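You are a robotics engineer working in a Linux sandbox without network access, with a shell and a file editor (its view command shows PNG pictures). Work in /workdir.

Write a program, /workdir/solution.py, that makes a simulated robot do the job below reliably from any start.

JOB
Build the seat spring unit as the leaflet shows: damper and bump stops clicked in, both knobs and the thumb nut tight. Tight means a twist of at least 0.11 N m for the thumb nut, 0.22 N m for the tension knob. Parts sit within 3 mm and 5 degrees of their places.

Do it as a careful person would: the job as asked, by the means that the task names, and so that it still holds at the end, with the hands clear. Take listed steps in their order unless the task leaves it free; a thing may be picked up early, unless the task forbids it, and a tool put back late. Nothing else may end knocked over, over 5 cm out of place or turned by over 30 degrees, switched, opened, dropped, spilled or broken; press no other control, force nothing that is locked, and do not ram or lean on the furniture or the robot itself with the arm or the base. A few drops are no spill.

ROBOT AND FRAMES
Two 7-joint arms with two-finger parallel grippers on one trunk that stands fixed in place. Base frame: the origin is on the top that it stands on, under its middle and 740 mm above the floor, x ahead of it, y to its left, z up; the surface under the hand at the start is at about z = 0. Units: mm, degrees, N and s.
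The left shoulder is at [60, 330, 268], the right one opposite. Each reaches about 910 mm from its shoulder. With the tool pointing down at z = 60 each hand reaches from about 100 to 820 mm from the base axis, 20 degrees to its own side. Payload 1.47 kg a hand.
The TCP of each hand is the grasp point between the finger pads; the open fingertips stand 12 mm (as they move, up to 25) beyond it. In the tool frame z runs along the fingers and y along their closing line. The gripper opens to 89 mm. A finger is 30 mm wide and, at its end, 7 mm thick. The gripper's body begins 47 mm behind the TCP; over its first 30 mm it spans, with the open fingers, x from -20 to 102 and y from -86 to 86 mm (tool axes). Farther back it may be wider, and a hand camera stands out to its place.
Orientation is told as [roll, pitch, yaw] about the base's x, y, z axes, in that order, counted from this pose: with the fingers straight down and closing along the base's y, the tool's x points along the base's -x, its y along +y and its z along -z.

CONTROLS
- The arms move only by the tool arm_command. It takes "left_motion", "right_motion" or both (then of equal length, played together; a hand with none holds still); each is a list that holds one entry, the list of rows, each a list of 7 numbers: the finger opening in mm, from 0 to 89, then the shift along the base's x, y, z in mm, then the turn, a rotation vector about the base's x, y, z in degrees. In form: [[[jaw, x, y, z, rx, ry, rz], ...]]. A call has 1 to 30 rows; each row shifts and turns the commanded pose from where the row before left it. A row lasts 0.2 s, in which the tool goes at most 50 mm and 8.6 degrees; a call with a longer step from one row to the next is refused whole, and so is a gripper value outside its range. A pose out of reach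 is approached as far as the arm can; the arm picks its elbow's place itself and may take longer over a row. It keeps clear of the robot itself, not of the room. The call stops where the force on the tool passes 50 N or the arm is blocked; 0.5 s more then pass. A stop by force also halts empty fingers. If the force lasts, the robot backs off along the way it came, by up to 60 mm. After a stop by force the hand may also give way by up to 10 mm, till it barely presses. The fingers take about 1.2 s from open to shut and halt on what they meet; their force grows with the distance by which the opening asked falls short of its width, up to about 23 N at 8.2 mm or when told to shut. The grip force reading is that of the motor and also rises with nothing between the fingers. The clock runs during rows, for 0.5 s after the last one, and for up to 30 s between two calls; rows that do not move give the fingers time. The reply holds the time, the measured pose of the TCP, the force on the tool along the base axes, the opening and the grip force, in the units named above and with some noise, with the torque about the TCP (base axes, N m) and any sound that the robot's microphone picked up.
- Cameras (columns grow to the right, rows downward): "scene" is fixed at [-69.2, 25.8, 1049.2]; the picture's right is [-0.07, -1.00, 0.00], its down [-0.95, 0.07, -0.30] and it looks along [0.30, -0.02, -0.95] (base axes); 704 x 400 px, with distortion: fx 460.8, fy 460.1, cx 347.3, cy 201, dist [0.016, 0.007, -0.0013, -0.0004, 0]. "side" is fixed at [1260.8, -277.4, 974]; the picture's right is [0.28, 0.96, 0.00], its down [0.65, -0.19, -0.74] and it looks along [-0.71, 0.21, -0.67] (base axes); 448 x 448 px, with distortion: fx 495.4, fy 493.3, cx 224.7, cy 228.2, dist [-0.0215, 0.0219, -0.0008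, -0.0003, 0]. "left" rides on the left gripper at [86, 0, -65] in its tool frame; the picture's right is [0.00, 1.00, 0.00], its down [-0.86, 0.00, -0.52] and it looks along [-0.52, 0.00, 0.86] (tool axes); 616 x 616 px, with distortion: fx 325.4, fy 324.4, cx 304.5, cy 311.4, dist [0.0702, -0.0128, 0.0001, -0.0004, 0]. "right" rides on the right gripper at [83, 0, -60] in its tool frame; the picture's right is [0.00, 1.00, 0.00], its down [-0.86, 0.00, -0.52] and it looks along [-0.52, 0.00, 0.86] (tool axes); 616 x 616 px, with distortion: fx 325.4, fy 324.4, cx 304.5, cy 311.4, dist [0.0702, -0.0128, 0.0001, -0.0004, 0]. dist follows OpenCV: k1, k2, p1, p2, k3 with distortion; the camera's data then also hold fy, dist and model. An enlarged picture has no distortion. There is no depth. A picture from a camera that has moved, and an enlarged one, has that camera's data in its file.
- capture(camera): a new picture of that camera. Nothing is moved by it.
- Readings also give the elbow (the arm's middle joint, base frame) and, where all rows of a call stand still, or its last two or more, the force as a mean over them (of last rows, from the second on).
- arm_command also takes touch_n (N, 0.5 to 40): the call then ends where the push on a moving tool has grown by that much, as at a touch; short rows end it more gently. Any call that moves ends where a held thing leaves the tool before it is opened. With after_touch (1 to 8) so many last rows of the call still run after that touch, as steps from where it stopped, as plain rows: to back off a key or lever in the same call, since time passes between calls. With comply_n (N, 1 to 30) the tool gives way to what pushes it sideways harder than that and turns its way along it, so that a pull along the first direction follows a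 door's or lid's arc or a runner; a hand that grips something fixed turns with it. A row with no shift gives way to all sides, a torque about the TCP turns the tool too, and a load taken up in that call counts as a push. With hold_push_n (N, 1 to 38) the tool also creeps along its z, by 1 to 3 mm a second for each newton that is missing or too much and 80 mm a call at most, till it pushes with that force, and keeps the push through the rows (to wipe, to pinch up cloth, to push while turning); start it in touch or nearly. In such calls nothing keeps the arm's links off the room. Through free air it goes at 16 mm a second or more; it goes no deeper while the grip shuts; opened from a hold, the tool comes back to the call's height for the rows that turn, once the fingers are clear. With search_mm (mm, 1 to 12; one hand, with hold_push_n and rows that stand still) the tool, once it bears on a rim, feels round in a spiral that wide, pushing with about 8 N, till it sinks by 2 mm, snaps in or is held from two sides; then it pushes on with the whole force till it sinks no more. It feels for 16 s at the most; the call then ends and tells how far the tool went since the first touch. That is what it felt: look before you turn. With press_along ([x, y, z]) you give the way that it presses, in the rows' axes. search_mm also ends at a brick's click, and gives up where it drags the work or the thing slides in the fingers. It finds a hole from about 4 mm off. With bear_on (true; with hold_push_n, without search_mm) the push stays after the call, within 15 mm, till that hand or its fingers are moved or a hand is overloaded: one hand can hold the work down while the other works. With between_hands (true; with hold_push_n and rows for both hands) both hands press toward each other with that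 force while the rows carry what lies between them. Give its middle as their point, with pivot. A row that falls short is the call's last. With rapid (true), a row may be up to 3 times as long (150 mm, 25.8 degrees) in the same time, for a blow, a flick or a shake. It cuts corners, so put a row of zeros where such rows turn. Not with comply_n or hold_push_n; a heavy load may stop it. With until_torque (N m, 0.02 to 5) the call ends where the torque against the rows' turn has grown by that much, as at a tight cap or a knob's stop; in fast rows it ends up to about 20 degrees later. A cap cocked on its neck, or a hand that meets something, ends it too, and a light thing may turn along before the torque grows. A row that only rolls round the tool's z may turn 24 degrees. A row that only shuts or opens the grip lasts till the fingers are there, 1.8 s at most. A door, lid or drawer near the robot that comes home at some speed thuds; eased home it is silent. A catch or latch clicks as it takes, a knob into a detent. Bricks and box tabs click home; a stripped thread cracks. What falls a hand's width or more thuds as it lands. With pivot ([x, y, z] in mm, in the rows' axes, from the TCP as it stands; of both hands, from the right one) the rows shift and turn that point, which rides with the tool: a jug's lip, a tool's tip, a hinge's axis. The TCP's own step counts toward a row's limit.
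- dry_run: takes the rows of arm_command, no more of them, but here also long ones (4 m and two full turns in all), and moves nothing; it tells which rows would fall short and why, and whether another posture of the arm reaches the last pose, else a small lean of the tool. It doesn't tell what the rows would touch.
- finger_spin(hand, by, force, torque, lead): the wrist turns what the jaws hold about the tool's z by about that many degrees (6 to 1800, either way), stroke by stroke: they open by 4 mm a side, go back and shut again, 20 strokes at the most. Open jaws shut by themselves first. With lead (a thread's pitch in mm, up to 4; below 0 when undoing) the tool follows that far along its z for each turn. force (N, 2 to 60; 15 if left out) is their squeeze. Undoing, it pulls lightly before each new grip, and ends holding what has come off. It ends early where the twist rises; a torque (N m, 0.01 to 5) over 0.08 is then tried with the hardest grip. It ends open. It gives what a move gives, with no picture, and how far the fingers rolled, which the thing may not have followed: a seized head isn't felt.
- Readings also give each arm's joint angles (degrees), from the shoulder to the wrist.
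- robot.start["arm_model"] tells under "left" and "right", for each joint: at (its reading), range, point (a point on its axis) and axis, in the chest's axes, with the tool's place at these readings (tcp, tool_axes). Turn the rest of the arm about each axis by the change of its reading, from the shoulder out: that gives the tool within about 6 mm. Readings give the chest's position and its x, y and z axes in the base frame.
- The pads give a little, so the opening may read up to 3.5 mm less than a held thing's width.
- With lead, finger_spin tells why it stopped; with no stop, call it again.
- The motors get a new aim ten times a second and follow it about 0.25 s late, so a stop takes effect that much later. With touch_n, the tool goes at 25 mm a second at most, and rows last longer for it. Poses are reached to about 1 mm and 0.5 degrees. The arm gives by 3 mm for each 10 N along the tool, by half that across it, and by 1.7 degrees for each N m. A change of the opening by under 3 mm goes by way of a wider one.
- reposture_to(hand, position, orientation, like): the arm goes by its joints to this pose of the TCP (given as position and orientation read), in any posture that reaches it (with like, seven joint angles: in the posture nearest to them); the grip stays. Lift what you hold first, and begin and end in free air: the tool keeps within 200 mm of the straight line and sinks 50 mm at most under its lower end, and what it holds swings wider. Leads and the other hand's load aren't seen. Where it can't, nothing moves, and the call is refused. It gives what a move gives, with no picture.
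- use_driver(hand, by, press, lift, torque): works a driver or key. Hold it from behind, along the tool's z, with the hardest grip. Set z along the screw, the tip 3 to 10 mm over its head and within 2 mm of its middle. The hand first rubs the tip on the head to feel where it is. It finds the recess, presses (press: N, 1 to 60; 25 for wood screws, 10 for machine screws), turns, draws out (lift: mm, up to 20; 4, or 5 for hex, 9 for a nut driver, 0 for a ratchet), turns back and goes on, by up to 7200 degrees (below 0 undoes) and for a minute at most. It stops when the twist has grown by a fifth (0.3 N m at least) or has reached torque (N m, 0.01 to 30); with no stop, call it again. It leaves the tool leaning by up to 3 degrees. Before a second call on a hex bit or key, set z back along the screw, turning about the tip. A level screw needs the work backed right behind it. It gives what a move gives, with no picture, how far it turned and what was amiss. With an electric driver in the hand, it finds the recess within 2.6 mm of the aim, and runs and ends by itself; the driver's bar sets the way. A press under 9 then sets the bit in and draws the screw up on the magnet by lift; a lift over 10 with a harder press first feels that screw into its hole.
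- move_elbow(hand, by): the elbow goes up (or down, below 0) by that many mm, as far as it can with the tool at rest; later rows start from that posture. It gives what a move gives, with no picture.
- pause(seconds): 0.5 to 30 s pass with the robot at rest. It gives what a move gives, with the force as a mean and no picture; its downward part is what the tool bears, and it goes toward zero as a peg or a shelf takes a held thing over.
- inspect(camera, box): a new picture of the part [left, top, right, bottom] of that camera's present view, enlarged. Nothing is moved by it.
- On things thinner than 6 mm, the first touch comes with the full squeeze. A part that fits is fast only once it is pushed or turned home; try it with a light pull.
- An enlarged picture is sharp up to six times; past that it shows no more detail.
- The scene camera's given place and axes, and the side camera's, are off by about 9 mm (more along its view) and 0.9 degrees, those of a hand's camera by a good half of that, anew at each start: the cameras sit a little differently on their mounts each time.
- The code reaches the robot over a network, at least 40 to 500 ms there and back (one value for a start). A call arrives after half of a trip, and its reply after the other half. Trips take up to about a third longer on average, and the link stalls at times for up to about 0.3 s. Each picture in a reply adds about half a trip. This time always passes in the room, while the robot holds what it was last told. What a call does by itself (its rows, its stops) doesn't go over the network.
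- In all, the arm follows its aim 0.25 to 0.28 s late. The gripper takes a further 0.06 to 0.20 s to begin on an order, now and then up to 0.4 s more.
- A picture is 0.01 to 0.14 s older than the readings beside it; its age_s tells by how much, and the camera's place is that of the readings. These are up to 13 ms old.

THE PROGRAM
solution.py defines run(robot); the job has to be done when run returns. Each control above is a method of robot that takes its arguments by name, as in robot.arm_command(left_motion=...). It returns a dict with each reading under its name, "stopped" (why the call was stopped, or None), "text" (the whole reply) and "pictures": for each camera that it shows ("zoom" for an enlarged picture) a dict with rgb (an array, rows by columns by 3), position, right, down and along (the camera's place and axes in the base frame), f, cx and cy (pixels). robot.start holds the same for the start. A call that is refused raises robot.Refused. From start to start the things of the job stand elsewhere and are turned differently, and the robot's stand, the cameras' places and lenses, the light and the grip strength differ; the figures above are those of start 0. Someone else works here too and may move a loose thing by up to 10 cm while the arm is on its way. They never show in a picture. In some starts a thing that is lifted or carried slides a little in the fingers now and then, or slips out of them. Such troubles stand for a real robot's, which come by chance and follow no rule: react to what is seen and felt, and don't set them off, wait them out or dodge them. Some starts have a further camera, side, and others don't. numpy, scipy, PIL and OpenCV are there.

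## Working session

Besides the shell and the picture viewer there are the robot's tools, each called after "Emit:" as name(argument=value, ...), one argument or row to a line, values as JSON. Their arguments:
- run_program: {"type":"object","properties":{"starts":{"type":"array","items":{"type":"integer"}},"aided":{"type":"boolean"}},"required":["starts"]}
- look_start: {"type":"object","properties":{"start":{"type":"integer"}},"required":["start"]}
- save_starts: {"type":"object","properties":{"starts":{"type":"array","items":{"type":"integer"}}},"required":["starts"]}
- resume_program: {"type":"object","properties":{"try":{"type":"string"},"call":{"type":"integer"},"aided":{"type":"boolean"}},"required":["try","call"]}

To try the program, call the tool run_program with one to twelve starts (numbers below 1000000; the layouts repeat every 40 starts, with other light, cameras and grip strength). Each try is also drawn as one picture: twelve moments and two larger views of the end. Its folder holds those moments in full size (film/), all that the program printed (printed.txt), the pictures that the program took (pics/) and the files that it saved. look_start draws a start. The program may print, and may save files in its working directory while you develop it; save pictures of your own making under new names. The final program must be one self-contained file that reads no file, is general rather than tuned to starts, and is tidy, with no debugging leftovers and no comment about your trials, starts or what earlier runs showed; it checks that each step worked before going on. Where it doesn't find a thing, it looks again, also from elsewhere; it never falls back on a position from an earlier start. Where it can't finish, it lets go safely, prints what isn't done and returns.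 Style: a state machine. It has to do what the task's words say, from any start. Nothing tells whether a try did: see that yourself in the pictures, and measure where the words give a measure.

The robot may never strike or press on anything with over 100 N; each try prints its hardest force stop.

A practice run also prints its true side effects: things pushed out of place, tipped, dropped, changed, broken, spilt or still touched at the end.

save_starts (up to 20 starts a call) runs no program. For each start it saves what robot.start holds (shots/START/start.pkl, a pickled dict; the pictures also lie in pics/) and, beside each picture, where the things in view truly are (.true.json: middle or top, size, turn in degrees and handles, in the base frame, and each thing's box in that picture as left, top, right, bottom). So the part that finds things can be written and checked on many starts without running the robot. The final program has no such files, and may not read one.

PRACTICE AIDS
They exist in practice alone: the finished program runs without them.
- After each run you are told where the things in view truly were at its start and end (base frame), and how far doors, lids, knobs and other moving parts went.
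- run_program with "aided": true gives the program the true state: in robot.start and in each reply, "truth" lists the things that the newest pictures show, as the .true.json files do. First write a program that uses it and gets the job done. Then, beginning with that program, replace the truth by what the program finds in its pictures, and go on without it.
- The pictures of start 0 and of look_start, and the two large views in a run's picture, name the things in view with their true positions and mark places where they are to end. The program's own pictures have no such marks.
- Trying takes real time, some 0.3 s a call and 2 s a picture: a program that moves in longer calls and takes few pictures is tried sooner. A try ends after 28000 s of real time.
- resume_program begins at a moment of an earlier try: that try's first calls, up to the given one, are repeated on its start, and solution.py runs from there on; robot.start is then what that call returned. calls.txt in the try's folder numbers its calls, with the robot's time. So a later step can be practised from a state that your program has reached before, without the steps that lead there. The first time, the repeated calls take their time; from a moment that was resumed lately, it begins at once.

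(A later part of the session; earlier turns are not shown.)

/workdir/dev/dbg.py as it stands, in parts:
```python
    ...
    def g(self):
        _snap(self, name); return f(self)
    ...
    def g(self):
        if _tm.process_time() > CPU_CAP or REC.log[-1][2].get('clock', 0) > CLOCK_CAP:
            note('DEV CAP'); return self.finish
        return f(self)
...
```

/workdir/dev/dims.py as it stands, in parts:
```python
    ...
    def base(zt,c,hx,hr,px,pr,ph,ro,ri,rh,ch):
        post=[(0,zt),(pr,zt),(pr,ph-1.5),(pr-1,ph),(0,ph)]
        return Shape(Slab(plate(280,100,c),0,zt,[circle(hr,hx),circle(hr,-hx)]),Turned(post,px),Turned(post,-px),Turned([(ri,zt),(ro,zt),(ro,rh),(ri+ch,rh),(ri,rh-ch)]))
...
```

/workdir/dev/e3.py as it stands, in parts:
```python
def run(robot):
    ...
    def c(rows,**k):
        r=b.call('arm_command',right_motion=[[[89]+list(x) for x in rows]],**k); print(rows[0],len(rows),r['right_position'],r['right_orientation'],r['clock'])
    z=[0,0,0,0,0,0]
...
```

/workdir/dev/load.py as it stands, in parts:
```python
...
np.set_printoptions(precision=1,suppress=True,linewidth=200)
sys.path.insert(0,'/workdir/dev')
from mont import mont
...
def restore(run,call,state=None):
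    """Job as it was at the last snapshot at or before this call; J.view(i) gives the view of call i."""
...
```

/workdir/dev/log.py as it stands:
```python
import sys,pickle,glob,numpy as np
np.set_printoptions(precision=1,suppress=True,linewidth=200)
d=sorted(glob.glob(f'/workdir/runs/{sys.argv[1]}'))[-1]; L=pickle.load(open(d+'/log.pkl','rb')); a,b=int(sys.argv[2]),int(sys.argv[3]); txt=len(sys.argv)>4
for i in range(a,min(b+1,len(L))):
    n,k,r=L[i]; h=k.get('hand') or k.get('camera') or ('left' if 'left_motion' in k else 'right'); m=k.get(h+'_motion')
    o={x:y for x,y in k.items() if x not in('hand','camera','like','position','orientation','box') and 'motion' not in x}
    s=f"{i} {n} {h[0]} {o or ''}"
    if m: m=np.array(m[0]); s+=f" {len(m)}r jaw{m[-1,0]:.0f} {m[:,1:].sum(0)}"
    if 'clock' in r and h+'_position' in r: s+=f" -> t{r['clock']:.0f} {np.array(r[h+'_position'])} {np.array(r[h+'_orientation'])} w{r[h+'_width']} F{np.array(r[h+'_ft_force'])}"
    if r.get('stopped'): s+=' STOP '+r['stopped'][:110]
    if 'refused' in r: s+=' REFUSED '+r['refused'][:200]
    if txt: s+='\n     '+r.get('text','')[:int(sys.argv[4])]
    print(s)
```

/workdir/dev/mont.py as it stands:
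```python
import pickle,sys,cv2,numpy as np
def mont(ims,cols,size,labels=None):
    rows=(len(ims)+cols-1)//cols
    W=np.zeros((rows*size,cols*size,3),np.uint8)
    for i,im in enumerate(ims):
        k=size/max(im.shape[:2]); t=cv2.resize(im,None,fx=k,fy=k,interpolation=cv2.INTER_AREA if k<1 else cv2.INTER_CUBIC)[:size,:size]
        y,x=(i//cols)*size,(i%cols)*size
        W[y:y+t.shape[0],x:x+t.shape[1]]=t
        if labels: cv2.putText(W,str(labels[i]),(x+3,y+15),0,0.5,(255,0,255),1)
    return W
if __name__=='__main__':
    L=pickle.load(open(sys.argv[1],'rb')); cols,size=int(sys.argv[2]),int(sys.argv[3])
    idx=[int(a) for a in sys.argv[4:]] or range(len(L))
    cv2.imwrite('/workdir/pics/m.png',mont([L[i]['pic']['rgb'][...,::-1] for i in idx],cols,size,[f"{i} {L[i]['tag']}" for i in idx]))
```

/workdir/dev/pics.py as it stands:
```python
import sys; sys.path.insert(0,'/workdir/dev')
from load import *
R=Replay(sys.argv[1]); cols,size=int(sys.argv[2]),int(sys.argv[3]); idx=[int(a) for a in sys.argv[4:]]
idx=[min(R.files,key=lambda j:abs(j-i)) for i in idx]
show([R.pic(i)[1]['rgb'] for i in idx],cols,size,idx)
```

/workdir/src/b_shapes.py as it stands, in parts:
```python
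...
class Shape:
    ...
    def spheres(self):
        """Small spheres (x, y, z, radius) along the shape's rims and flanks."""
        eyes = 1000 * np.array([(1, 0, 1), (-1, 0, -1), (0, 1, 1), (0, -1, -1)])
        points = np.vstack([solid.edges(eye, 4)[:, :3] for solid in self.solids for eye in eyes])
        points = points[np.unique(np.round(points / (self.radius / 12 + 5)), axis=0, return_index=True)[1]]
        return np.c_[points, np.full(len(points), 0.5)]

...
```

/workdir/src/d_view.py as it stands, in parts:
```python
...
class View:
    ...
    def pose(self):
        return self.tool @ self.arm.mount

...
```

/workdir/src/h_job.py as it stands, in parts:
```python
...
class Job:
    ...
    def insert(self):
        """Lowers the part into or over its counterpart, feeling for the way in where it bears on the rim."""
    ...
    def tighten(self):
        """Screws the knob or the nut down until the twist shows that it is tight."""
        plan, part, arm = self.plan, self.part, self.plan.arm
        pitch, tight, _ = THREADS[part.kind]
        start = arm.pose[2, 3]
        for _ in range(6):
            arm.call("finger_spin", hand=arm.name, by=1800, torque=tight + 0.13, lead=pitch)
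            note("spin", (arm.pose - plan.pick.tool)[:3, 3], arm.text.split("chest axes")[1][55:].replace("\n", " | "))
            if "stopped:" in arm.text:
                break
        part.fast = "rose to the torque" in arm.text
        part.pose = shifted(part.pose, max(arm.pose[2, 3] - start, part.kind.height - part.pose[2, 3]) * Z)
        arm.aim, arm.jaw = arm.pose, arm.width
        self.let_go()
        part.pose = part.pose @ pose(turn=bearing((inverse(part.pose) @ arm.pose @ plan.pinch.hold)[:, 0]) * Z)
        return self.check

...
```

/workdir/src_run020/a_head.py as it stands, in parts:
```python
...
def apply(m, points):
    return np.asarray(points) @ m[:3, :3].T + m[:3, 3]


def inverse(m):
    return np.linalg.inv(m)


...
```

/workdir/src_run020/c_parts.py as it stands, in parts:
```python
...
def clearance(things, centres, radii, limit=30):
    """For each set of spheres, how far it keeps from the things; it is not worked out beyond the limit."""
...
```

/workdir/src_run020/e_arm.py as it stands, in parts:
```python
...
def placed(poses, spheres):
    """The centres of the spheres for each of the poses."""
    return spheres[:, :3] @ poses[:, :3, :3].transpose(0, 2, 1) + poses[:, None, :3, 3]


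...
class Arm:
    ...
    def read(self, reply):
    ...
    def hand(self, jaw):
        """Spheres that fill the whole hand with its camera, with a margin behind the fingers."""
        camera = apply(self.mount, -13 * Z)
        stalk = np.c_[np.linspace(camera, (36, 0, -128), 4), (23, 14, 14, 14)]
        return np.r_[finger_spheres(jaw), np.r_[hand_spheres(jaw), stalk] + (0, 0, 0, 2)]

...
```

```bash
cd /workdir; cat dev/d.sh; bash dev/d.sh 020_start1 170 | grep -v candidate | sed -n 12,200p
```

```text
#!/bin/bash
# d.sh RUN [pattern]: condensed notes
grep -v -E "found|candidate|^$" $(ls -d /workdir/runs/$1 | tail -1)/dbg.txt | sed -E 's/stopped in row ([0-9]+) \((left|right) hand\):/STOP/; s/the force on the tool changed by as much as was asked/touch/; s/; the commanded pose.*//; s/ +/ /g; s/\[ /[/g; s/ \]/]/g' | cut -c1-${2:-170}
[70 173s] base support 0.83
[70 173s] base [0.1 0.2 -0.] 0.08
[73 180s] over [-0.3 0.5 18.3] [0.1 -0. -0.]
[74 182s] down [0.9 -0.1 0.1] [-1. -2.6 3.1] False True
[77 186s] check [0.1 -0.3 0.3] 0.93
[77 186s] plan bump stop right 48 1.0 lean 0 drop 0
[81 198s] seen [451.6 -109.1 -0.] [-0.4 -0. -0.] 0 0.72
[86 208s] gripped 23.4 [-0.1 0. 0.3]
[89 212s] held [-0.3 -0.2 0.3] [-0.2 0.2 0.] 0.94 23.4
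[90 212s] base support 0.79
[90 212s] base [-0.3 0.5 -0.] -0.38
[94 220s] over [1.1 -0.9 13.6] [0. -0. 0.1]
[95 223s] down [-0.7 -0.6 -0.5] [0.9 -0.4 0.6] True True
[98 226s] check [-0.4 -0.8 -1.2] 0.88
[98 226s] plan bump stop right -48 3.7 lean 8 drop 0
[101 234s] seen [252.1 -377.4 -0.] [0.8 0.4 -0.] 0 0.86
[104 241s] gripped 23.1 [0.7 0.7 -0.8]
[109 248s] held [-0. -0.3 0.4] [-0.3 1.8 0.] 0.9 23.1
[110 248s] base support 0.92
[110 248s] base [0.9 -0.1 -0.] -0.15
[112 253s] TROUBLE line_up the bump stop met something
[115 256s] held [-0. 0. -0.] [-0. -0.1 -0.] 0.91 23.1
[116 256s] base support 0.88
[116 256s] base [0.7 0.6 -0.] -0.06
[118 261s] TROUBLE line_up the bump stop met something
[121 264s] held [0. -0. 0.] [0. 0. -0.] 0.91 23.1
[122 264s] base support 0.88
[122 264s] base [0.4 0.3 -0.] -0.05
[124 268s] TROUBLE line_up the bump stop met something
[125 270s] adapt None 5.0
[128 276s] held [-0.6 0. 0.1] [-0. -1.6 0.] 0.92 23.1
[137 292s] look_over bump stop [420.2 68.4 23.5] 0 -112 0.84
[137 292s] plan bump stop left -48 1.2 lean 0 drop 0
[144 312s] seen [420.2 67.9 -0.] [-0. -0.5 -0.] 0 0.87
[149 321s] gripped 23.8 [0.2 -0.4 -0.5]
[153 328s] held [-0.2 -0.1 -0.6] [0.2 -0.6 0.] 0.97 23.8
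[154 328s] base support 0.85
[154 328s] base [0.2 -0.2 0.] 0.17
[157 334s] over [-0.6 -0. 14.2] [-0.1 -0.1 0.1]
[158 336s] down [0.4 -0.3 7.9] [-0.6 2.3 1.2] True False
[159 338s] down [0.2 -0.2 7.8] [-0.5 2.2 2.1] True False
[160 341s] searched [-0. 0.6 0.4] [0.2 -0.4 0.3] STOP it sank and bears again, or is held from two sides
[161 342s] down [-0. 0.6 0.4] [0.3 1. 1.6] False True
[164 345s] check [-0.1 0.6 -1.3] 0.68
[164 345s] plan spring cup left 100 3.5 lean 0 drop 48
[168 361s] seen [503.4 144.2 0.] [-1.3 1.1 0.] 0 0.97
[172 369s] gripped 29.5 [-0.4 -0.3 0.]
[177 376s] held [-0. 0. -0.2] [-0.2 -0.2 0.] 0.95 29.5
[178 376s] base support 0.96
[178 376s] base [-0.4 0.1 0.] 0.07
[181 381s] over [0.2 0.1 120.4] [0.1 -0.3 -0.2]
[182 385s] down [-0.2 0.6 47.3] [2.6 -1.8 1.] False False
[185 388s] check [0.1 0.2 0.4] 0.98
[185 388s] plan spring cup left -100 3.5 lean 0 drop 48
[189 398s] seen [404.4 262.7 0.] [-0.4 -1. 0.] 0 0.97
[193 406s] gripped 29.9 [0.2 -0.7 0.8]
[198 414s] held [-0.1 0. -0.9] [-0.3 -0.4 0.] 0.9 29.9
[199 414s] base support 0.88
[199 414s] base [0.3 0.9 0.] -0.02
[201 418s] over [0.5 0.5 121.2] [-0.1 0. -0.1]
[202 422s] down [0.9 -1.1 47.8] [-1.9 1.2 0.2] False False
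[205 424s] check [-0.4 -0.2 0.4] 0.97
[205 424s] plan spring left 100 0.8 lean 0 drop 0
[208 432s] seen [323.1 116.8 -0.] [-0.9 -0.6 -0.] 0 0.97
[212 441s] gripped 43.2 [0.6 0.3 -0.6]
[215 446s] TROUBLE carry the part slipped out of the fingers
[219 451s] check [-1.2 0.6 62.1] 0.3
[224 462s] check again [0.4 0.9 47.1] 0.17
[228 471s] again [('spring', array([335.9, 45.4, 36.]), 0)]
[228 471s] missing [] 2
[233 483s] look_over spring [335.6 45.4 36.] 0 104 0.93
[233 483s] plan spring left 100 0.8 lean 0 drop 0
[236 493s] seen [335.5 45.6 0.] [-0.1 0.1 -0.] 0 0.92
[241 503s] gripped 43.2 [0.1 0.3 0.]
[246 509s] held [-0.2 -0.1 -0.6] [0.1 -0.1 0.] 0.85 43.2
[247 509s] base support 0.98
[247 509s] base [-0.7 0.1 -0.] -0.01
[248 512s] over [0.6 0.7 116.4] [-0.1 -0.2 0.1]
[249 518s] down [2.6 0.6 0.8] [-3.4 -0.1 3.7] False False
[252 521s] check [2. 1.2 0.1] 0.97
[252 521s] plan spring right -100 1.4 lean 0 drop 0
[259 538s] seen [157. 73.8 -0.] [0.7 -0.6 -0.] 0 0.82
[263 548s] gripped 42.9 [-1. 0.2 1.2]
[268 554s] held [-0. -0. 0.1] [-0.4 -0. 0.] 0.87 42.9
[269 554s] base support 0.77
[269 554s] base [0.1 0.3 -0.] 0.01
[270 556s] over [-0.4 -0.4 115.8] [0. 0.1 0.1]
[271 562s] down [-1.9 2.7 0.5] [-0.3 -0.9 -2.8] True False
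[274 565s] check [0.7 1.6 -1.8] 0.82
[279 576s] look_over bracket [99.2 -155. 14.7] 1 174 0.8
[279 576s] plan bracket right 0 12.3 lean 16 drop 0
[283 591s] seen [99.6 -155.3 2.2] [0.1 -0.3 -0.4] 1 0.83
[287 600s] gripped 18.2 [-0.4 0.4 0.1]
[292 608s] held [4.2 -1.4 23.] [3.2 17.4 0.] 0.36 17.8
[293 608s] base support 0.83
[293 608s] base [-0.8 1.5 -0.] -0.2
[294 611s] over [-0.5 0.2 41.8] [-0.5 -0. 0.1]
[295 613s] down [0.2 0. 35.9] [-1.3 0.5 -1.2] True False
[296 614s] down [0.4 0.1 35.9] [0. -0.8 -2.5] True False
[297 621s] searched [2.3 -1.7 32.2] [0.9 1.5 -3.1] STOP it sank and bears again, or is held from two sides
[298 622s] down [2.2 -0.7 32.6] [-0.1 -0.6 -3.] True False
[298 622s] TROUBLE insert the bracket does not go in
[301 625s] held [-2.3 -1.3 -6.4] [3.6 -16.8 -0.1] 0.36 17.5
[302 625s] base support 0.87
[302 625s] base [-0.2 0.7 -0.] -0.27
[304 630s] over [-0. -0.4 39.] [-0.1 -0.2 0.3]
[305 631s] down [1.3 -0.9 36.] [-0.2 0.1 -4.2] True False
[306 633s] down [1.1 -0. 35.8] [0.9 1.7 -2.7] True False
[307 640s] searched [3.3 -3.1 33.3] [-0.4 1. -2.6] STOP it sank and bears again, or is held from two sides
[308 642s] down [3.2 -2.4 33.] [0.9 -1.6 -2.7] True False
[308 642s] TROUBLE insert the bracket does not go in
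[311 644s] held [8. 1.3 15.1] [0.8 21.6 -4.9] 0.37 17.3
[312 644s] base support 0.87
[312 644s] base [-0.2 0.7 -0.] -0.2
[315 651s] over [0.1 0. 38.7] [-0.3 0.1 0.1]
[316 653s] down [-0.1 1.4 35.7] [0.1 -0.4 -2.8] True False
[317 654s] down [-0.4 0.5 35.8] [-0.1 -1. -2.1] True False
[318 662s] searched [2.8 -1.4 32.2] [0.2 2.2 -1.5] STOP it sank and bears again, or is held from two sides
[319 664s] down [2.4 -1.6 32.8] [-0.3 -1.6 -2.1] True False
[319 664s] TROUBLE insert the bracket does not go in
[320 665s] adapt None 0.96
[324 671s] held [0.3 -0.4 -9.] [3.1 -18.4 -0.8] 0.34 17.7
[335 692s] look_over failed 0.38
[335 692s] nudge bracket [201.3 76.4 21.2] ('left', np.float64(1.0), array([22.7, 25.3, 0.]))
[350 727s] again [('bracket', array([189.7, 70.4, 16.7]), 2)]
[350 727s] missing [] 2
[354 736s] look_over bracket [205.4 80.1 12.] 0 -129 0.78
[354 736s] plan bracket right 0 2.8 lean 0 drop 0
[361 753s] seen [205.3 80.4 0.] [-0. 0.3 0.] 0 0.75
[364 761s] gripped 48.0 [0.1 -0.7 4.9]
[369 768s] held [-0. -0.3 0.6] [0.1 -0.3 0.1] 0.89 48.0
[370 768s] base support 0.83
[370 768s] base [-0. 0.2 0.] -0.0
[372 772s] over [0.5 -0. 38.8] [0.2 0. 0.]
[373 776s] down [0.5 0.6 -0.3] [-1. 0.1 -3.] False False
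[376 780s] check [0.3 0.2 -0.2] 0.77
[382 791s] look_over guide bush [360.4 -587. 14.] 0 -60 0.82
[382 791s] plan guide bush right 100 2.0 lean 0 drop 0
[385 804s] seen [360.3 -587.7 0.] [-0.1 -0.7 0.] 0 0.91
[389 812s] gripped 28.8 [-0.1 -0.5 0.]
[395 822s] held [-0.2 -0.3 -0.] [-0.2 -0.5 0.] 0.87 28.8
[396 822s] base support 0.85
[396 822s] base [-0.1 -0. -0.] -0.19
[397 824s] over [0.3 -0.2 52.9] [-0. 0.1 -0.2]
[398 828s] down [-1. -0.3 1.9] [-1.1 5.3 1.1] False False
[399 829s] down [-1. -0.5 1.6] [-1.5 5.2 0.4] False False
[402 832s] check [-0.7 0.1 0.6] 0.92
[402 832s] plan guide bush right -100 3.3 lean 0 drop 0
[405 839s] seen [247. -494.5 0.] [0.9 1.3 0.] 0 0.91
[410 849s] gripped 29.5 [0.3 0.5 0.5]
[414 855s] held [-0.1 -0.4 0.2] [0.1 -0.3 0.] 0.89 29.5
[415 855s] base support 0.93
[415 855s] base [0.6 0.7 -0.] -0.11
[418 861s] over [0.2 -0. 52.8] [-0.1 0. 0.3]
[419 862s] down [0.7 -0.3 45.5] [-0.8 -0.9 0.2] True False
[420 865s] down [0.1 -0.8 -0.2] [-0.7 -0.6 1.2] True False
[423 869s] check [0.4 -0.7 0.5] 0.91
[423 869s] plan tension knob right 100 1.8 lean 0 drop 0
[427 876s] seen [431.1 -255.6 0.] [0.2 0.8 0.] 0 0.78
[432 886s] gripped 39.0 [-0.2 -0.4 -0.5]
[437 895s] held [0.1 -0.2 0.4] [-0.5 0.3 0.1] 0.94 39.0
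[438 895s] base support 0.9
[438 895s] base [-0.3 -1.1 -0.] 0.1
[441 900s] over [-0.3 -1. 25.3] [0.1 0.3 -0.2]
[442 902s] down [0.3 1.2 8.5] [2. 1.9 -1.6] True False
[445 906s] check [0.4 1.2 -1.4] 0.93
[445 906s] plan tension knob right 100 1.6 lean 0 drop 0
[449 974s] spin [-0. 0.8 -4.5] ingers rolled: 930.0 | strokes: 6
[450 1039s] spin [0.1 1.1 -8.7] ingers rolled: 910.0 | strokes: 6
[451 1076s] spin [-0. 0.8 -11.3] ingers rolled: 314.0 | strokes: 4 | stopped: the twist at the wrist rose to the torque asked for
[454 1079s] check [0.4 1.1 -0.4] 0.89
[454 1079s] plan tension knob right -100 5.4 lean 38 drop 0
[457 1085s] seen [154.1 -393.3 -0.] [-0.5 -0.3 -0.] 0 0.77
[462 1095s] gripped 38.8 [0.4 -0.5 1.1]
[467 1102s] held [-0. -0.1 0.2] [-0.5 -0.1 0.3] 0.7 38.8
[468 1102s] base support 0.89
[468 1102s] base [-0.2 0. -0.] 0.13
[471 1107s] over [-0.2 -0.3 24.2] [-0.2 0.2 -0.]
[472 1110s] down [0.7 -0.5 9.] [2.5 -1.6 0.] True False
[475 1113s] check [0.2 0.1 -0.8] 0.8
[475 1113s] plan tension knob right -100 1.6 lean 0 drop 0
[482 1188s] spin [0.4 -0. -3.2] ingers rolled: 1000.0 | strokes: 7
[483 1252s] spin [-0.2 0.3 -5.7] ingers rolled: 900.0 | strokes: 6
[484 1289s] spin [0.6 0.1 -7.2] ingers rolled: 284.0 | strokes: 4 | stopped: the twist at the wrist rose to the torque asked for
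[487 1291s] check [0.6 -0.2 -3.] 0.86
[487 1291s] plan rubber buffer right 0 2.2 lean 0 drop 0
[490 1297s] seen [510.2 -411.9 -0.] [-0.3 0.1 -0.] 0 0.98
[494 1305s] gripped 27.7 [0.1 0. 0.3]
[500 1314s] held [-0.6 -0.3 -0.6] [-1. 0.1 0.] 0.93 26.6
```

```bash
cd /workdir; export OMP_NUM_THREADS=1; python dev/log.py 020_start1 108 113 420; python dev/log.py 020_start1 286 293 300; python dev/pics.py 020_start1 3 500 109 110 283 292 293 301
```

```text
108 reposture_to r  -> t248 [ 331.2 -174.3  177.3] [  -0.1   -8.1 -104.6] w23.1 F[-0.2  1.  -0.4]
     clock: 247.9
left_position: [169.0, 734.3, 520.3]
left_orientation: [0.0, -0.1, 164.8]
left_ft_force: [-0.2, -0.1, 0.7]
left_torque: [-0.03, 0.01, 0.01]
left_width: 88.8
left_finger_force: 0.1
left_joint angles: [-71.2, 1.3, -3.8, 65.2, 0.0, 113.4, -90.2]
left_elbow: [75.4, 383.9, 559.9]
right_position: [331.2, -174.3, 177.3]
right_orientation: [-0.1, -8.1, -104.6]
right_ft_force: [-0.2, 1.0, -0.4]
right_torque: [0.0
109 inspect r 
     2.15 times; it has an f, cx and cy of its own
110 capture r 
     taken
111 arm_command r  4r jaw0 [  1.6   1.  -96.   -1.6   0.7  -0.2] -> t251 [ 332.2 -171.6   86.1] [  -0.4   -9.5 -104.5] w23.1 F[-1.  -0.6  0.4]
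     clock: 250.6
left_position: [169.0, 734.4, 520.3]
left_orientation: [0.0, -0.1, 164.8]
left_ft_force: [0.1, -0.3, -0.1]
left_torque: [0.04, 0.01, 0.01]
left_width: 88.8
left_finger_force: 0.0
left_joint angles: [-71.2, 1.3, -3.8, 65.2, 0.0, 113.4, -90.2]
left_elbow: [75.4, 383.9, 559.9]
right_position: [332.2, -171.6, 86.1]
right_orientation: [-0.4, -9.5, -104.5]
right_ft_force: [-1.0, -0.6, 0.4]
right_torque: [-0.01
112 arm_command r {'touch_n': 9} 2r jaw0 [  1.   -1.  -29.7  -0.3  -0.   -0.1] -> t253 [ 333.3 -173.3   59.3] [  -0.4   -9.7 -104.4] w23.1 F[ 0.1  0.2 -0.8] STOP stopped in row 2 (right hand): the force on the tool changed by as much as was asked; the commanded pose now l
     clock: 252.8
left_position: [169.1, 734.4, 520.3]
left_orientation: [0.0, -0.1, 164.8]
left_ft_force: [-0.3, 0.4, -0.1]
left_torque: [0.01, 0.02, 0.0]
left_width: 88.8
left_finger_force: 0.1
left_joint angles: [-71.2, 1.3, -3.8, 65.2, 0.0, 113.4, -90.2]
left_elbow: [75.4, 383.9, 559.9]
right_position: [333.3, -173.3, 59.3]
right_orientation: [-0.4, -9.7, -104.4]
right_ft_force: [0.1, 0.2, -0.8]
right_torque: [-0.04, 
113 arm_command r  4r jaw0 [  0.   0. 118.   0.   0.   0.] -> t254 [ 333.3 -174.9  174.5] [  -0.4   -9.7 -104.5] w23.1 F[-0.1 -0.2 -0.3]
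     clock: 254.5
left_position: [169.1, 734.3, 520.3]
left_orientation: [0.0, -0.1, 164.8]
left_ft_force: [0.1, 0.5, 0.2]
left_torque: [-0.03, 0.0, -0.06]
left_width: 88.8
left_finger_force: 0.0
left_joint angles: [-71.1, 1.3, -3.8, 65.2, 0.0, 113.4, -90.2]
left_elbow: [75.4, 383.9, 559.9]
right_position: [333.3, -174.9, 174.5]
right_orientation: [-0.4, -9.7, -104.5]
right_ft_force: [-0.1, -0.2, -0.3]
right_torque: [0.0,
286 arm_command r  3r jaw30 [-1.  0.  0.  0.  0.  0.] -> t598 [ 145.7 -157.    36.9] [ -1.3  16.5 108.9] w30.3 F[ 0.  -0.4 -0.5]
     clock: 598.1
left_position: [168.9, 734.2, 519.5]
left_orientation: [-0.1, 0.1, 164.9]
left_ft_force: [0.4, -0.3, -0.6]
left_mean force: [0.42, 0.32, 0.02]
left_torque: [-0.01, -0.01, -0.03]
left_width: 56.2
left_finger_force: 0.0
left_joint angles: [-68.7, 1.1, -6.4, 65.7, 0.2, 113.2, -90.1]
left_e
287 arm_command r  2r jaw0 [0. 0. 0. 0. 0. 0.] -> t600 [ 145.6 -156.9   37.1] [ -1.3  16.5 108.9] w18.2 F[-0.4  0.4  0.1]
     clock: 600.0
left_position: [168.9, 734.2, 519.5]
left_orientation: [-0.1, 0.1, 164.9]
left_ft_force: [-0.1, 0.5, 0.1]
left_mean force: [-0.08, -0.07, 0.06]
left_torque: [0.0, 0.0, -0.01]
left_width: 56.2
left_finger_force: 0.0
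left_joint angles: [-68.7, 1.1, -6.4, 65.7, 0.2, 113.2, -90.1]
left_elbo
288 arm_command r  4r jaw0 [ 0.   0.  80.4  0.   0.   0. ] -> t602 [ 144.3 -156.   116.7] [ -1.5  16.2 108.6] w17.8 F[ 0.8  0.1 -5.6]
     clock: 601.6
left_position: [168.9, 734.1, 519.5]
left_orientation: [-0.1, 0.1, 164.9]
left_ft_force: [0.3, -0.1, -0.2]
left_torque: [0.01, 0.0, -0.01]
left_width: 56.2
left_finger_force: 0.1
left_joint angles: [-68.7, 1.1, -6.4, 65.7, 0.2, 113.2, -90.1]
left_elbow: [76.1, 386.9, 561.2]
right_positi
289 reposture_to r  -> t604 [ 330.3 -151.6  263.7] [ 3.   8.2 98.2] w17.8 F[-0.9 -0.6 -4.5]
     clock: 603.5
left_position: [169.0, 734.2, 519.5]
left_orientation: [-0.1, 0.1, 164.9]
left_ft_force: [0.0, 0.0, 0.1]
left_torque: [0.02, -0.02, 0.0]
left_width: 56.2
left_finger_force: 0.0
left_joint angles: [-68.7, 1.1, -6.4, 65.7, 0.2, 113.1, -90.1]
left_elbow: [76.1, 386.9, 561.2]
right_position
290 reposture_to r  -> t605 [ 480.2 -331.1  400. ] [ 0.4  0.1 90.4] w17.8 F[-0.4 -0.6 -4.9]
     clock: 605.4
left_position: [169.2, 734.0, 519.5]
left_orientation: [-0.1, 0.1, 164.9]
left_ft_force: [-0.4, 1.1, 1.5]
left_torque: [0.01, 0.03, -0.02]
left_width: 56.2
left_finger_force: 0.0
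left_joint angles: [-68.7, 1.1, -6.4, 65.7, 0.2, 113.1, -90.1]
left_elbow: [76.1, 386.9, 561.2]
right_positi
291 reposture_to r  -> t608 [327.4 -80.8 172. ] [  -0.7   15.9 -154.9] w17.8 F[-0.4 -0.3 -4.2]
     clock: 607.6
left_position: [168.9, 734.2, 519.4]
left_orientation: [-0.1, 0.1, 164.9]
left_ft_force: [-0.7, 0.1, 0.3]
left_torque: [-0.01, -0.01, 0.02]
left_width: 56.2
left_finger_force: 0.1
left_joint angles: [-68.7, 1.1, -6.4, 65.7, 0.2, 113.2, -90.1]
left_elbow: [76.1, 386.9, 561.2]
right_posit
292 capture r 
     taken
293 capture r 
     taken
```

View /workdir/pics/m.png

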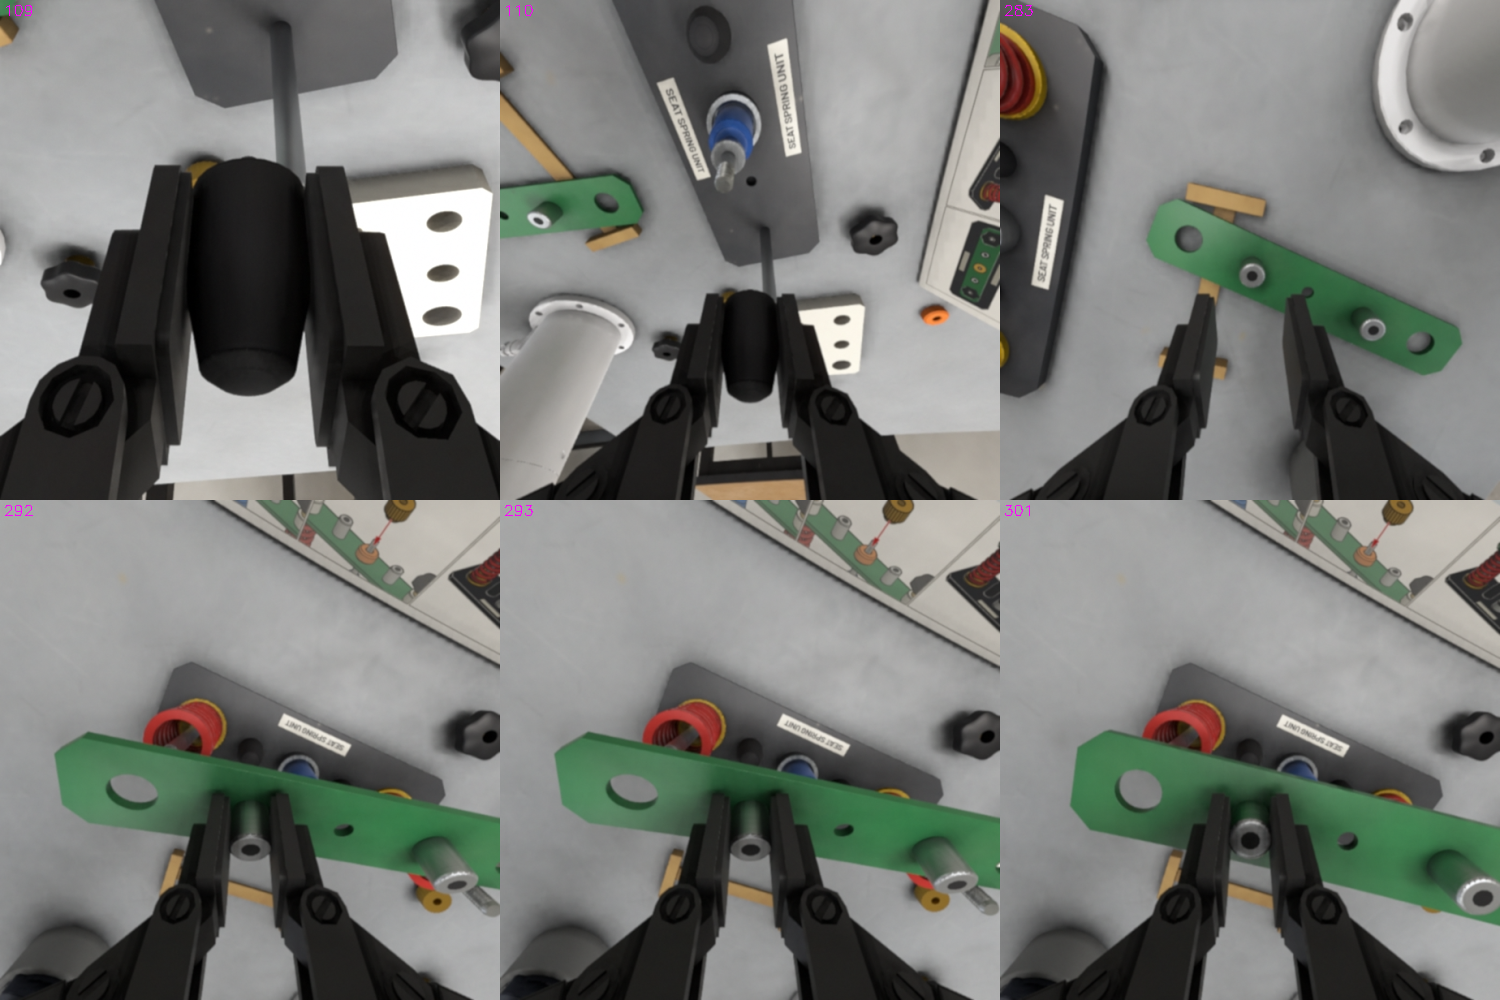

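```bash
cd /workdir; export OMP_NUM_THREADS=1; cat > /tmp/t6.py <<'E'
import sys; sys.path.insert(0,'/workdir/dev')
from load import *
J=restore('020_start1',111,'line_up'); R=J.R; a=J.arms[1]
for i in (112,118,124):
    a.read(R.log[i][2]); print(i,R.log[i][1]['right_motion'][0][0],len(R.log[i][1]['right_motion'][0]), a.pose[:3,3], a.text.split('chest axes')[1][50:300].replace('\n',' | '), np.degrees(a.joints), R.log[i][2]['right_elbow'])
    for t in J.things:
        if t is J.part: continue
        h=a.hand(a.width); c=placed(a.pose[None],h)[0]; g=clearance([t],c[:,None],h[:,3:4].ravel()[:1]*0)-h[:,3]
        if g.min()<12: print('  ',t.name,g.min().round(1),h[g.argmin()])
    for x in (0,100,-100): print('  post top in tool',x,apply(inverse(a.pose)@J.base.pose,[x,0,127 if x else 122]))
    links,girth=a.chain.spheres(a.joints[None]); print('  links',[(t.name,clearance([t],links,girth,80)[0].round()) for t in J.things if clearance([t],links,girth,80)[0]<80])
    print('  part',(a.pose@a.hold)[:3,3],J.goal[:3,3])
E
python /tmp/t6.py; grep -h -A6 -E "gripped 1[6-9]\." runs/01[3-9]*/dbg.txt runs/020*/dbg.txt /dev/null | grep -E "gripped 1|held|TROUBLE|adapt|down" | cut -c1-130 | head -60; grep -l -E "gripped 1[6-9]\." runs/*/dbg.txt;  grep -c "met something" runs/020*/dbg.txt
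```

```text
112 [0.0, 1.0134351845668448, -0.9979062047848402, -29.738041260041832, -0.27120956174036365, -0.023210721969555363, -0.14243403586997458] 2 [ 333.3 -173.3   59.3] 0]] | stopped in row 2 (right hand): the force on the tool changed by as much as was asked; the commanded pose now lies on the row's line, as far along as the tool got [ 31.1  -5.1   1.9 153.5  -9.6  39.4 -34.8] [83.6, -314.7, 563.1]
   clamp -16.0 [   0.    0. -175.   46.]
   pole -16.0 [   0.    0. -175.   46.]
   arm's foot -16.0 [   0.    0. -175.   46.]
   arm's foot -16.0 [   0.    0. -175.   46.]
   base -16.0 [   0.    0. -175.   46.]
   leaflet -16.0 [   0.    0. -175.   46.]
   rack -16.0 [   0.    0. -175.   46.]
   bracket -16.0 [   0.    0. -175.   46.]
   rest -16.0 [   0.    0. -175.   46.]
   spring -16.0 [   0.    0. -175.   46.]
   spring -16.0 [   0.    0. -175.   46.]
   spring cup -16.0 [   0.    0. -175.   46.]
   spring cup -16.0 [   0.    0. -175.   46.]
   damper -16.0 [   0.    0. -175.   46.]
   rubber buffer -16.0 [   0.    0. -175.   46.]
   tension knob -16.0 [   0.    0. -175.   46.]
   tension knob -16.0 [   0.    0. -175.   46.]
   bump stop -16.0 [   0.    0. -175.   46.]
   thumb nut -16.0 [   0.    0. -175.   46.]
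   guide bush -16.0 [   0.    0. -175.   46.]
   guide bush -16.0 [   0.    0. -175.   46.]
  post top in tool 0 [ 32.8 -14.4 -69.1]
  post top in tool 100 [127.3 -40.2 -90.2]
  post top in tool -100 [-63.3  11.3 -57.9]
  links [("arm's foot", np.float64(70.0)), ('bump stop', np.float64(50.0))]
  part [ 332.  -176.    20.9] [ 331.2 -175.2    3.5]
118 [0.0, 0.0, 0.0, -24.999999999999993, 0.0, 0.0, 0.0] 2 [ 331.8 -171.9   60.8] 0]] | stopped in row 2 (right hand): the force on the tool changed by as much as was asked; the commanded pose now lies on the row's line, as far along as the tool got [ 30.3  -5.6   2.8 153.7  -8.8  39.5 -35.2] [79.6, -315.9, 567.6]
   clamp -16.0 [   0.    0. -175.   46.]
   pole -16.0 [   0.    0. -175.   46.]
   arm's foot -16.0 [   0.    0. -175.   46.]
   arm's foot -16.0 [   0.    0. -175.   46.]
   base -16.0 [   0.    0. -175.   46.]
   leaflet -16.0 [   0.    0. -175.   46.]
   rack -16.0 [   0.    0. -175.   46.]
   bracket -16.0 [   0.    0. -175.   46.]
   rest -16.0 [   0.    0. -175.   46.]
   spring -16.0 [   0.    0. -175.   46.]
   spring -16.0 [   0.    0. -175.   46.]
   spring cup -16.0 [   0.    0. -175.   46.]
   spring cup -16.0 [   0.    0. -175.   46.]
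   damper -16.0 [   0.    0. -175.   46.]
   rubber buffer -16.0 [   0.    0. -175.   46.]
   tension knob -16.0 [   0.    0. -175.   46.]
   tension knob -16.0 [   0.    0. -175.   46.]
   bump stop -16.0 [   0.    0. -175.   46.]
   thumb nut -16.0 [   0.    0. -175.   46.]
   guide bush -16.0 [   0.    0. -175.   46.]
   guide bush -16.0 [   0.    0. -175.   46.]
  post top in tool 0 [ 32.6 -12.9 -67.2]
  post top in tool 100 [127.1 -38.9 -87.5]
  post top in tool -100 [-63.6  13.  -56.8]
  links [("arm's foot", np.float64(69.0)), ('bump stop', np.float64(52.0))]
  part [ 330.5 -174.3   22.4] [ 331.2 -175.2    3.5]
124 [0.0, 0.0, 0.0, -25.000000000000007, 0.0, 0.0, 0.0] 2 [ 333.5 -171.9   62.4] 0]] | stopped in row 2 (right hand): the force on the tool changed by as much as was asked; the commanded pose now lies on the row's line, as far along as the tool got [ 29.4  -5.8   3.7 153.6  -8.9  39.6 -35.1] [77.7, -315.5, 564.3]
   clamp -16.0 [   0.    0. -175.   46.]
   pole -16.0 [   0.    0. -175.   46.]
   arm's foot -16.0 [   0.    0. -175.   46.]
   arm's foot -16.0 [   0.    0. -175.   46.]
   base -16.0 [   0.    0. -175.   46.]
   leaflet -16.0 [   0.    0. -175.   46.]
   rack -16.0 [   0.    0. -175.   46.]
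   bracket -16.0 [   0.    0. -175.   46.]
   rest -16.0 [   0.    0. -175.   46.]
   spring -16.0 [   0.    0. -175.   46.]
   spring -16.0 [   0.    0. -175.   46.]
   spring cup -16.0 [   0.    0. -175.   46.]
   spring cup -16.0 [   0.    0. -175.   46.]
   damper -16.0 [   0.    0. -175.   46.]
   rubber buffer -16.0 [   0.    0. -175.   46.]
   tension knob -16.0 [   0.    0. -175.   46.]
   tension knob -16.0 [   0.    0. -175.   46.]
   bump stop -16.0 [   0.    0. -175.   46.]
   thumb nut -16.0 [   0.    0. -175.   46.]
   guide bush -16.0 [   0.    0. -175.   46.]
   guide bush -16.0 [   0.    0. -175.   46.]
  post top in tool 0 [ 32.5 -14.1 -65.6]
  post top in tool 100 [127.  -40.2 -85.9]
  post top in tool -100 [-63.6  11.9 -55.2]
  links [("arm's foot", np.float64(70.0)), ('bump stop', np.float64(53.0))]
  part [ 332.4 -174.3   24. ] [ 331.2 -175.2    3.5]
[208 428s] gripped 17.8 [-0.4  0.6 -0.2]
[213 433s] held [ 4.1 -1.1  5.5] [ 2.4  8.6 -1.1] 0.54 19.0
[213 433s] adapt 0 0.4
[215 435s] held [-1.6 -1.5  1.4] [-1.3  0.3 -0.9] 0.47 19.0
[217 438s] TROUBLE line_up the part slipped out of the fingers
[230 491s] gripped 18.1 [1.4 0.7 0.8]
[235 498s] held [ 0.6 -0.   2.2] [ 1.6  0.9 -0.9] 0.8 18.1
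[238 504s] down [ 0.1  0.2 -0.3] [-1.3 -0.1 -0.9] False 
[347 820s] gripped 18.0 [ 0.3 -0.3 -0.4]
[352 828s] held [ 8.7  0.3 12.5] [-2.7 33.8  1. ] 0.36 17.6
[357 836s] down [ 2.2  0.7 33.6] [ 4.3  0.2 -2.9] True 
[358 838s] down [ 2.4  0.6 32.3] [ 1.3 -0.2 -4. ] True 
[640 1790s] gripped 17.9 [-0.5 -0.5  1. ]
[645 1799s] held [-2.2 -0.3  2.4] [-0.7 -3.5 -1.9] 0.93 17.9
[648 1805s] down [ 0.3  0.6 -0.1] [ 1.  -0.2 -2.2] False 
[239 523s] gripped 18.0 [1.3 0.5 0.4]
[244 529s] held [-0.3 -0.6  1.7] [ 1.8 -0.2  0.3] 0.78 18.0
[247 534s] down [-0.1 -0.   0.7] [-0.9 -0.7 -0.9] False 
[206 451s] gripped 18.1 [ 1.2 -0.5  0.5]
[211 460s] held [ 3.5 -0.4  1.3] [ 1.5  3.5 -3.3] 0.92 18.1
[214 467s] down [0.2 0.5 0.4] [ 0.8 -2.   0. ] False 
[202 380s] gripped 17.9 [-0.5 -0.9  0.3]
[207 386s] held [ 0.1 -0.1  1.4] [0.9 0.6 0. ] 0.89 17.9
[211 391s] down [ 1.2 -0.6 13.8] [-0.5 -0.7 -4.4] True 
[212 393s] down [ 0.5 -0.6 -0.3] [-0.2  0.  -5.2] False 
[207 480s] gripped 18.3 [1.2 0.1 0.6]
[212 486s] held [1.7 0.3 1.5] [ 1.7  1.4 -1.6] 0.81 18.3
[215 492s] down [0.8 0.3 0.6] [-1.7  1.5  0.6] False 
[228 511s] gripped 18.1 [-0.2 -0.2  0.3]
[234 521s] held [ 2.  -0.7  2.7] [ 2.5  2.8 -1.4] 0.92 18.4
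[237 528s] down [ 0.4 -0.3 -0. ] [-1.3  0.6  2.2] False 
[234 514s] gripped 17.9 [ 2.5 -1.5  4.5]
[239 522s] held [ 4.5 -1.3  3.8] [ 1.6  2.1 -4.8] 0.93 17.9
[242 529s] down [-0.2 -0.2 12.5] [ 0.7 -0.7 -5.2] True 
[243 531s] down [0.1 0.4 0.1] [-3.2  0.4 -1.9] False 
[292 620s] gripped 18.0 [-0.8 -0.5  1.2]
[297 626s] held [-2.3 -0.3  2.4] [ 2.4 -2.1  2.1] 0.86 18.5
[300 630s] down [ 0.3  0.2 13.8] [ 0.3 -0.7 -3. ] True 
[301 632s] down [ 0.3  0.8 11.9] [-0.4 -0.2 -5.4] True 
[229 461s] gripped 18.1 [-1.  -1.   0.7]
[234 467s] held [14.4 -0.2  9.2] [-1.4 29.2 -0.8] 0.8 18.5
[234 467s] adapt 0 0.4
[236 469s] held [ 4.6 -0.1  7.1] [ 1.   3.7 -0.6] 0.59 18.5
[287 600s] gripped 18.2 [-0.4  0.4  0.1]
[292 608s] held [ 4.2 -1.4 23. ] [ 3.2 17.4  0. ] 0.36 17.8
[295 613s] down [ 0.2  0.  35.9] [-1.3  0.5 -1.2] True False
[296 614s] down [ 0.4  0.1 35.9] [ 0.  -0.8 -2.5] True False
[235 492s] gripped 18.2 [ 0.  -0.6  1.9]
[240 498s] held [-1.2 -0.1  0. ] [-0.3 -4.1 -1.5] 0.68 18.2
[244 504s] down [1.5 0.3 1.3] [ 1.5 -2.3  1.7] False False
[245 505s] down [1.5 0.3 1.2] [ 2.  -1.9  1.1] False False
runs/013_start0/dbg.txt
runs/013_start24/dbg.txt
runs/014_start1/dbg.txt
runs/014_start37/dbg.txt
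runs/015_start14/dbg.txt
runs/016_start16/dbg.txt
runs/016_start17/dbg.txt
runs/016_start3/dbg.txt
runs/016_start4/dbg.txt
runs/017_start16/dbg.txt
runs/017_start29/dbg.txt
runs/020_start0/dbg.txt
runs/020_start1/dbg.txt
runs/020_start38/dbg.txt
runs/020_start0/dbg.txt:0
runs/020_start1/dbg.txt:3
runs/020_start20/dbg.txt:0
runs/020_start31/dbg.txt:0
runs/020_start32/dbg.txt:0
runs/020_start33/dbg.txt:0
runs/020_start34/dbg.txt:0
runs/020_start35/dbg.txt:0
runs/020_start36/dbg.txt:0
runs/020_start38/dbg.txt:0
runs/020_start39/dbg.txt:0
```

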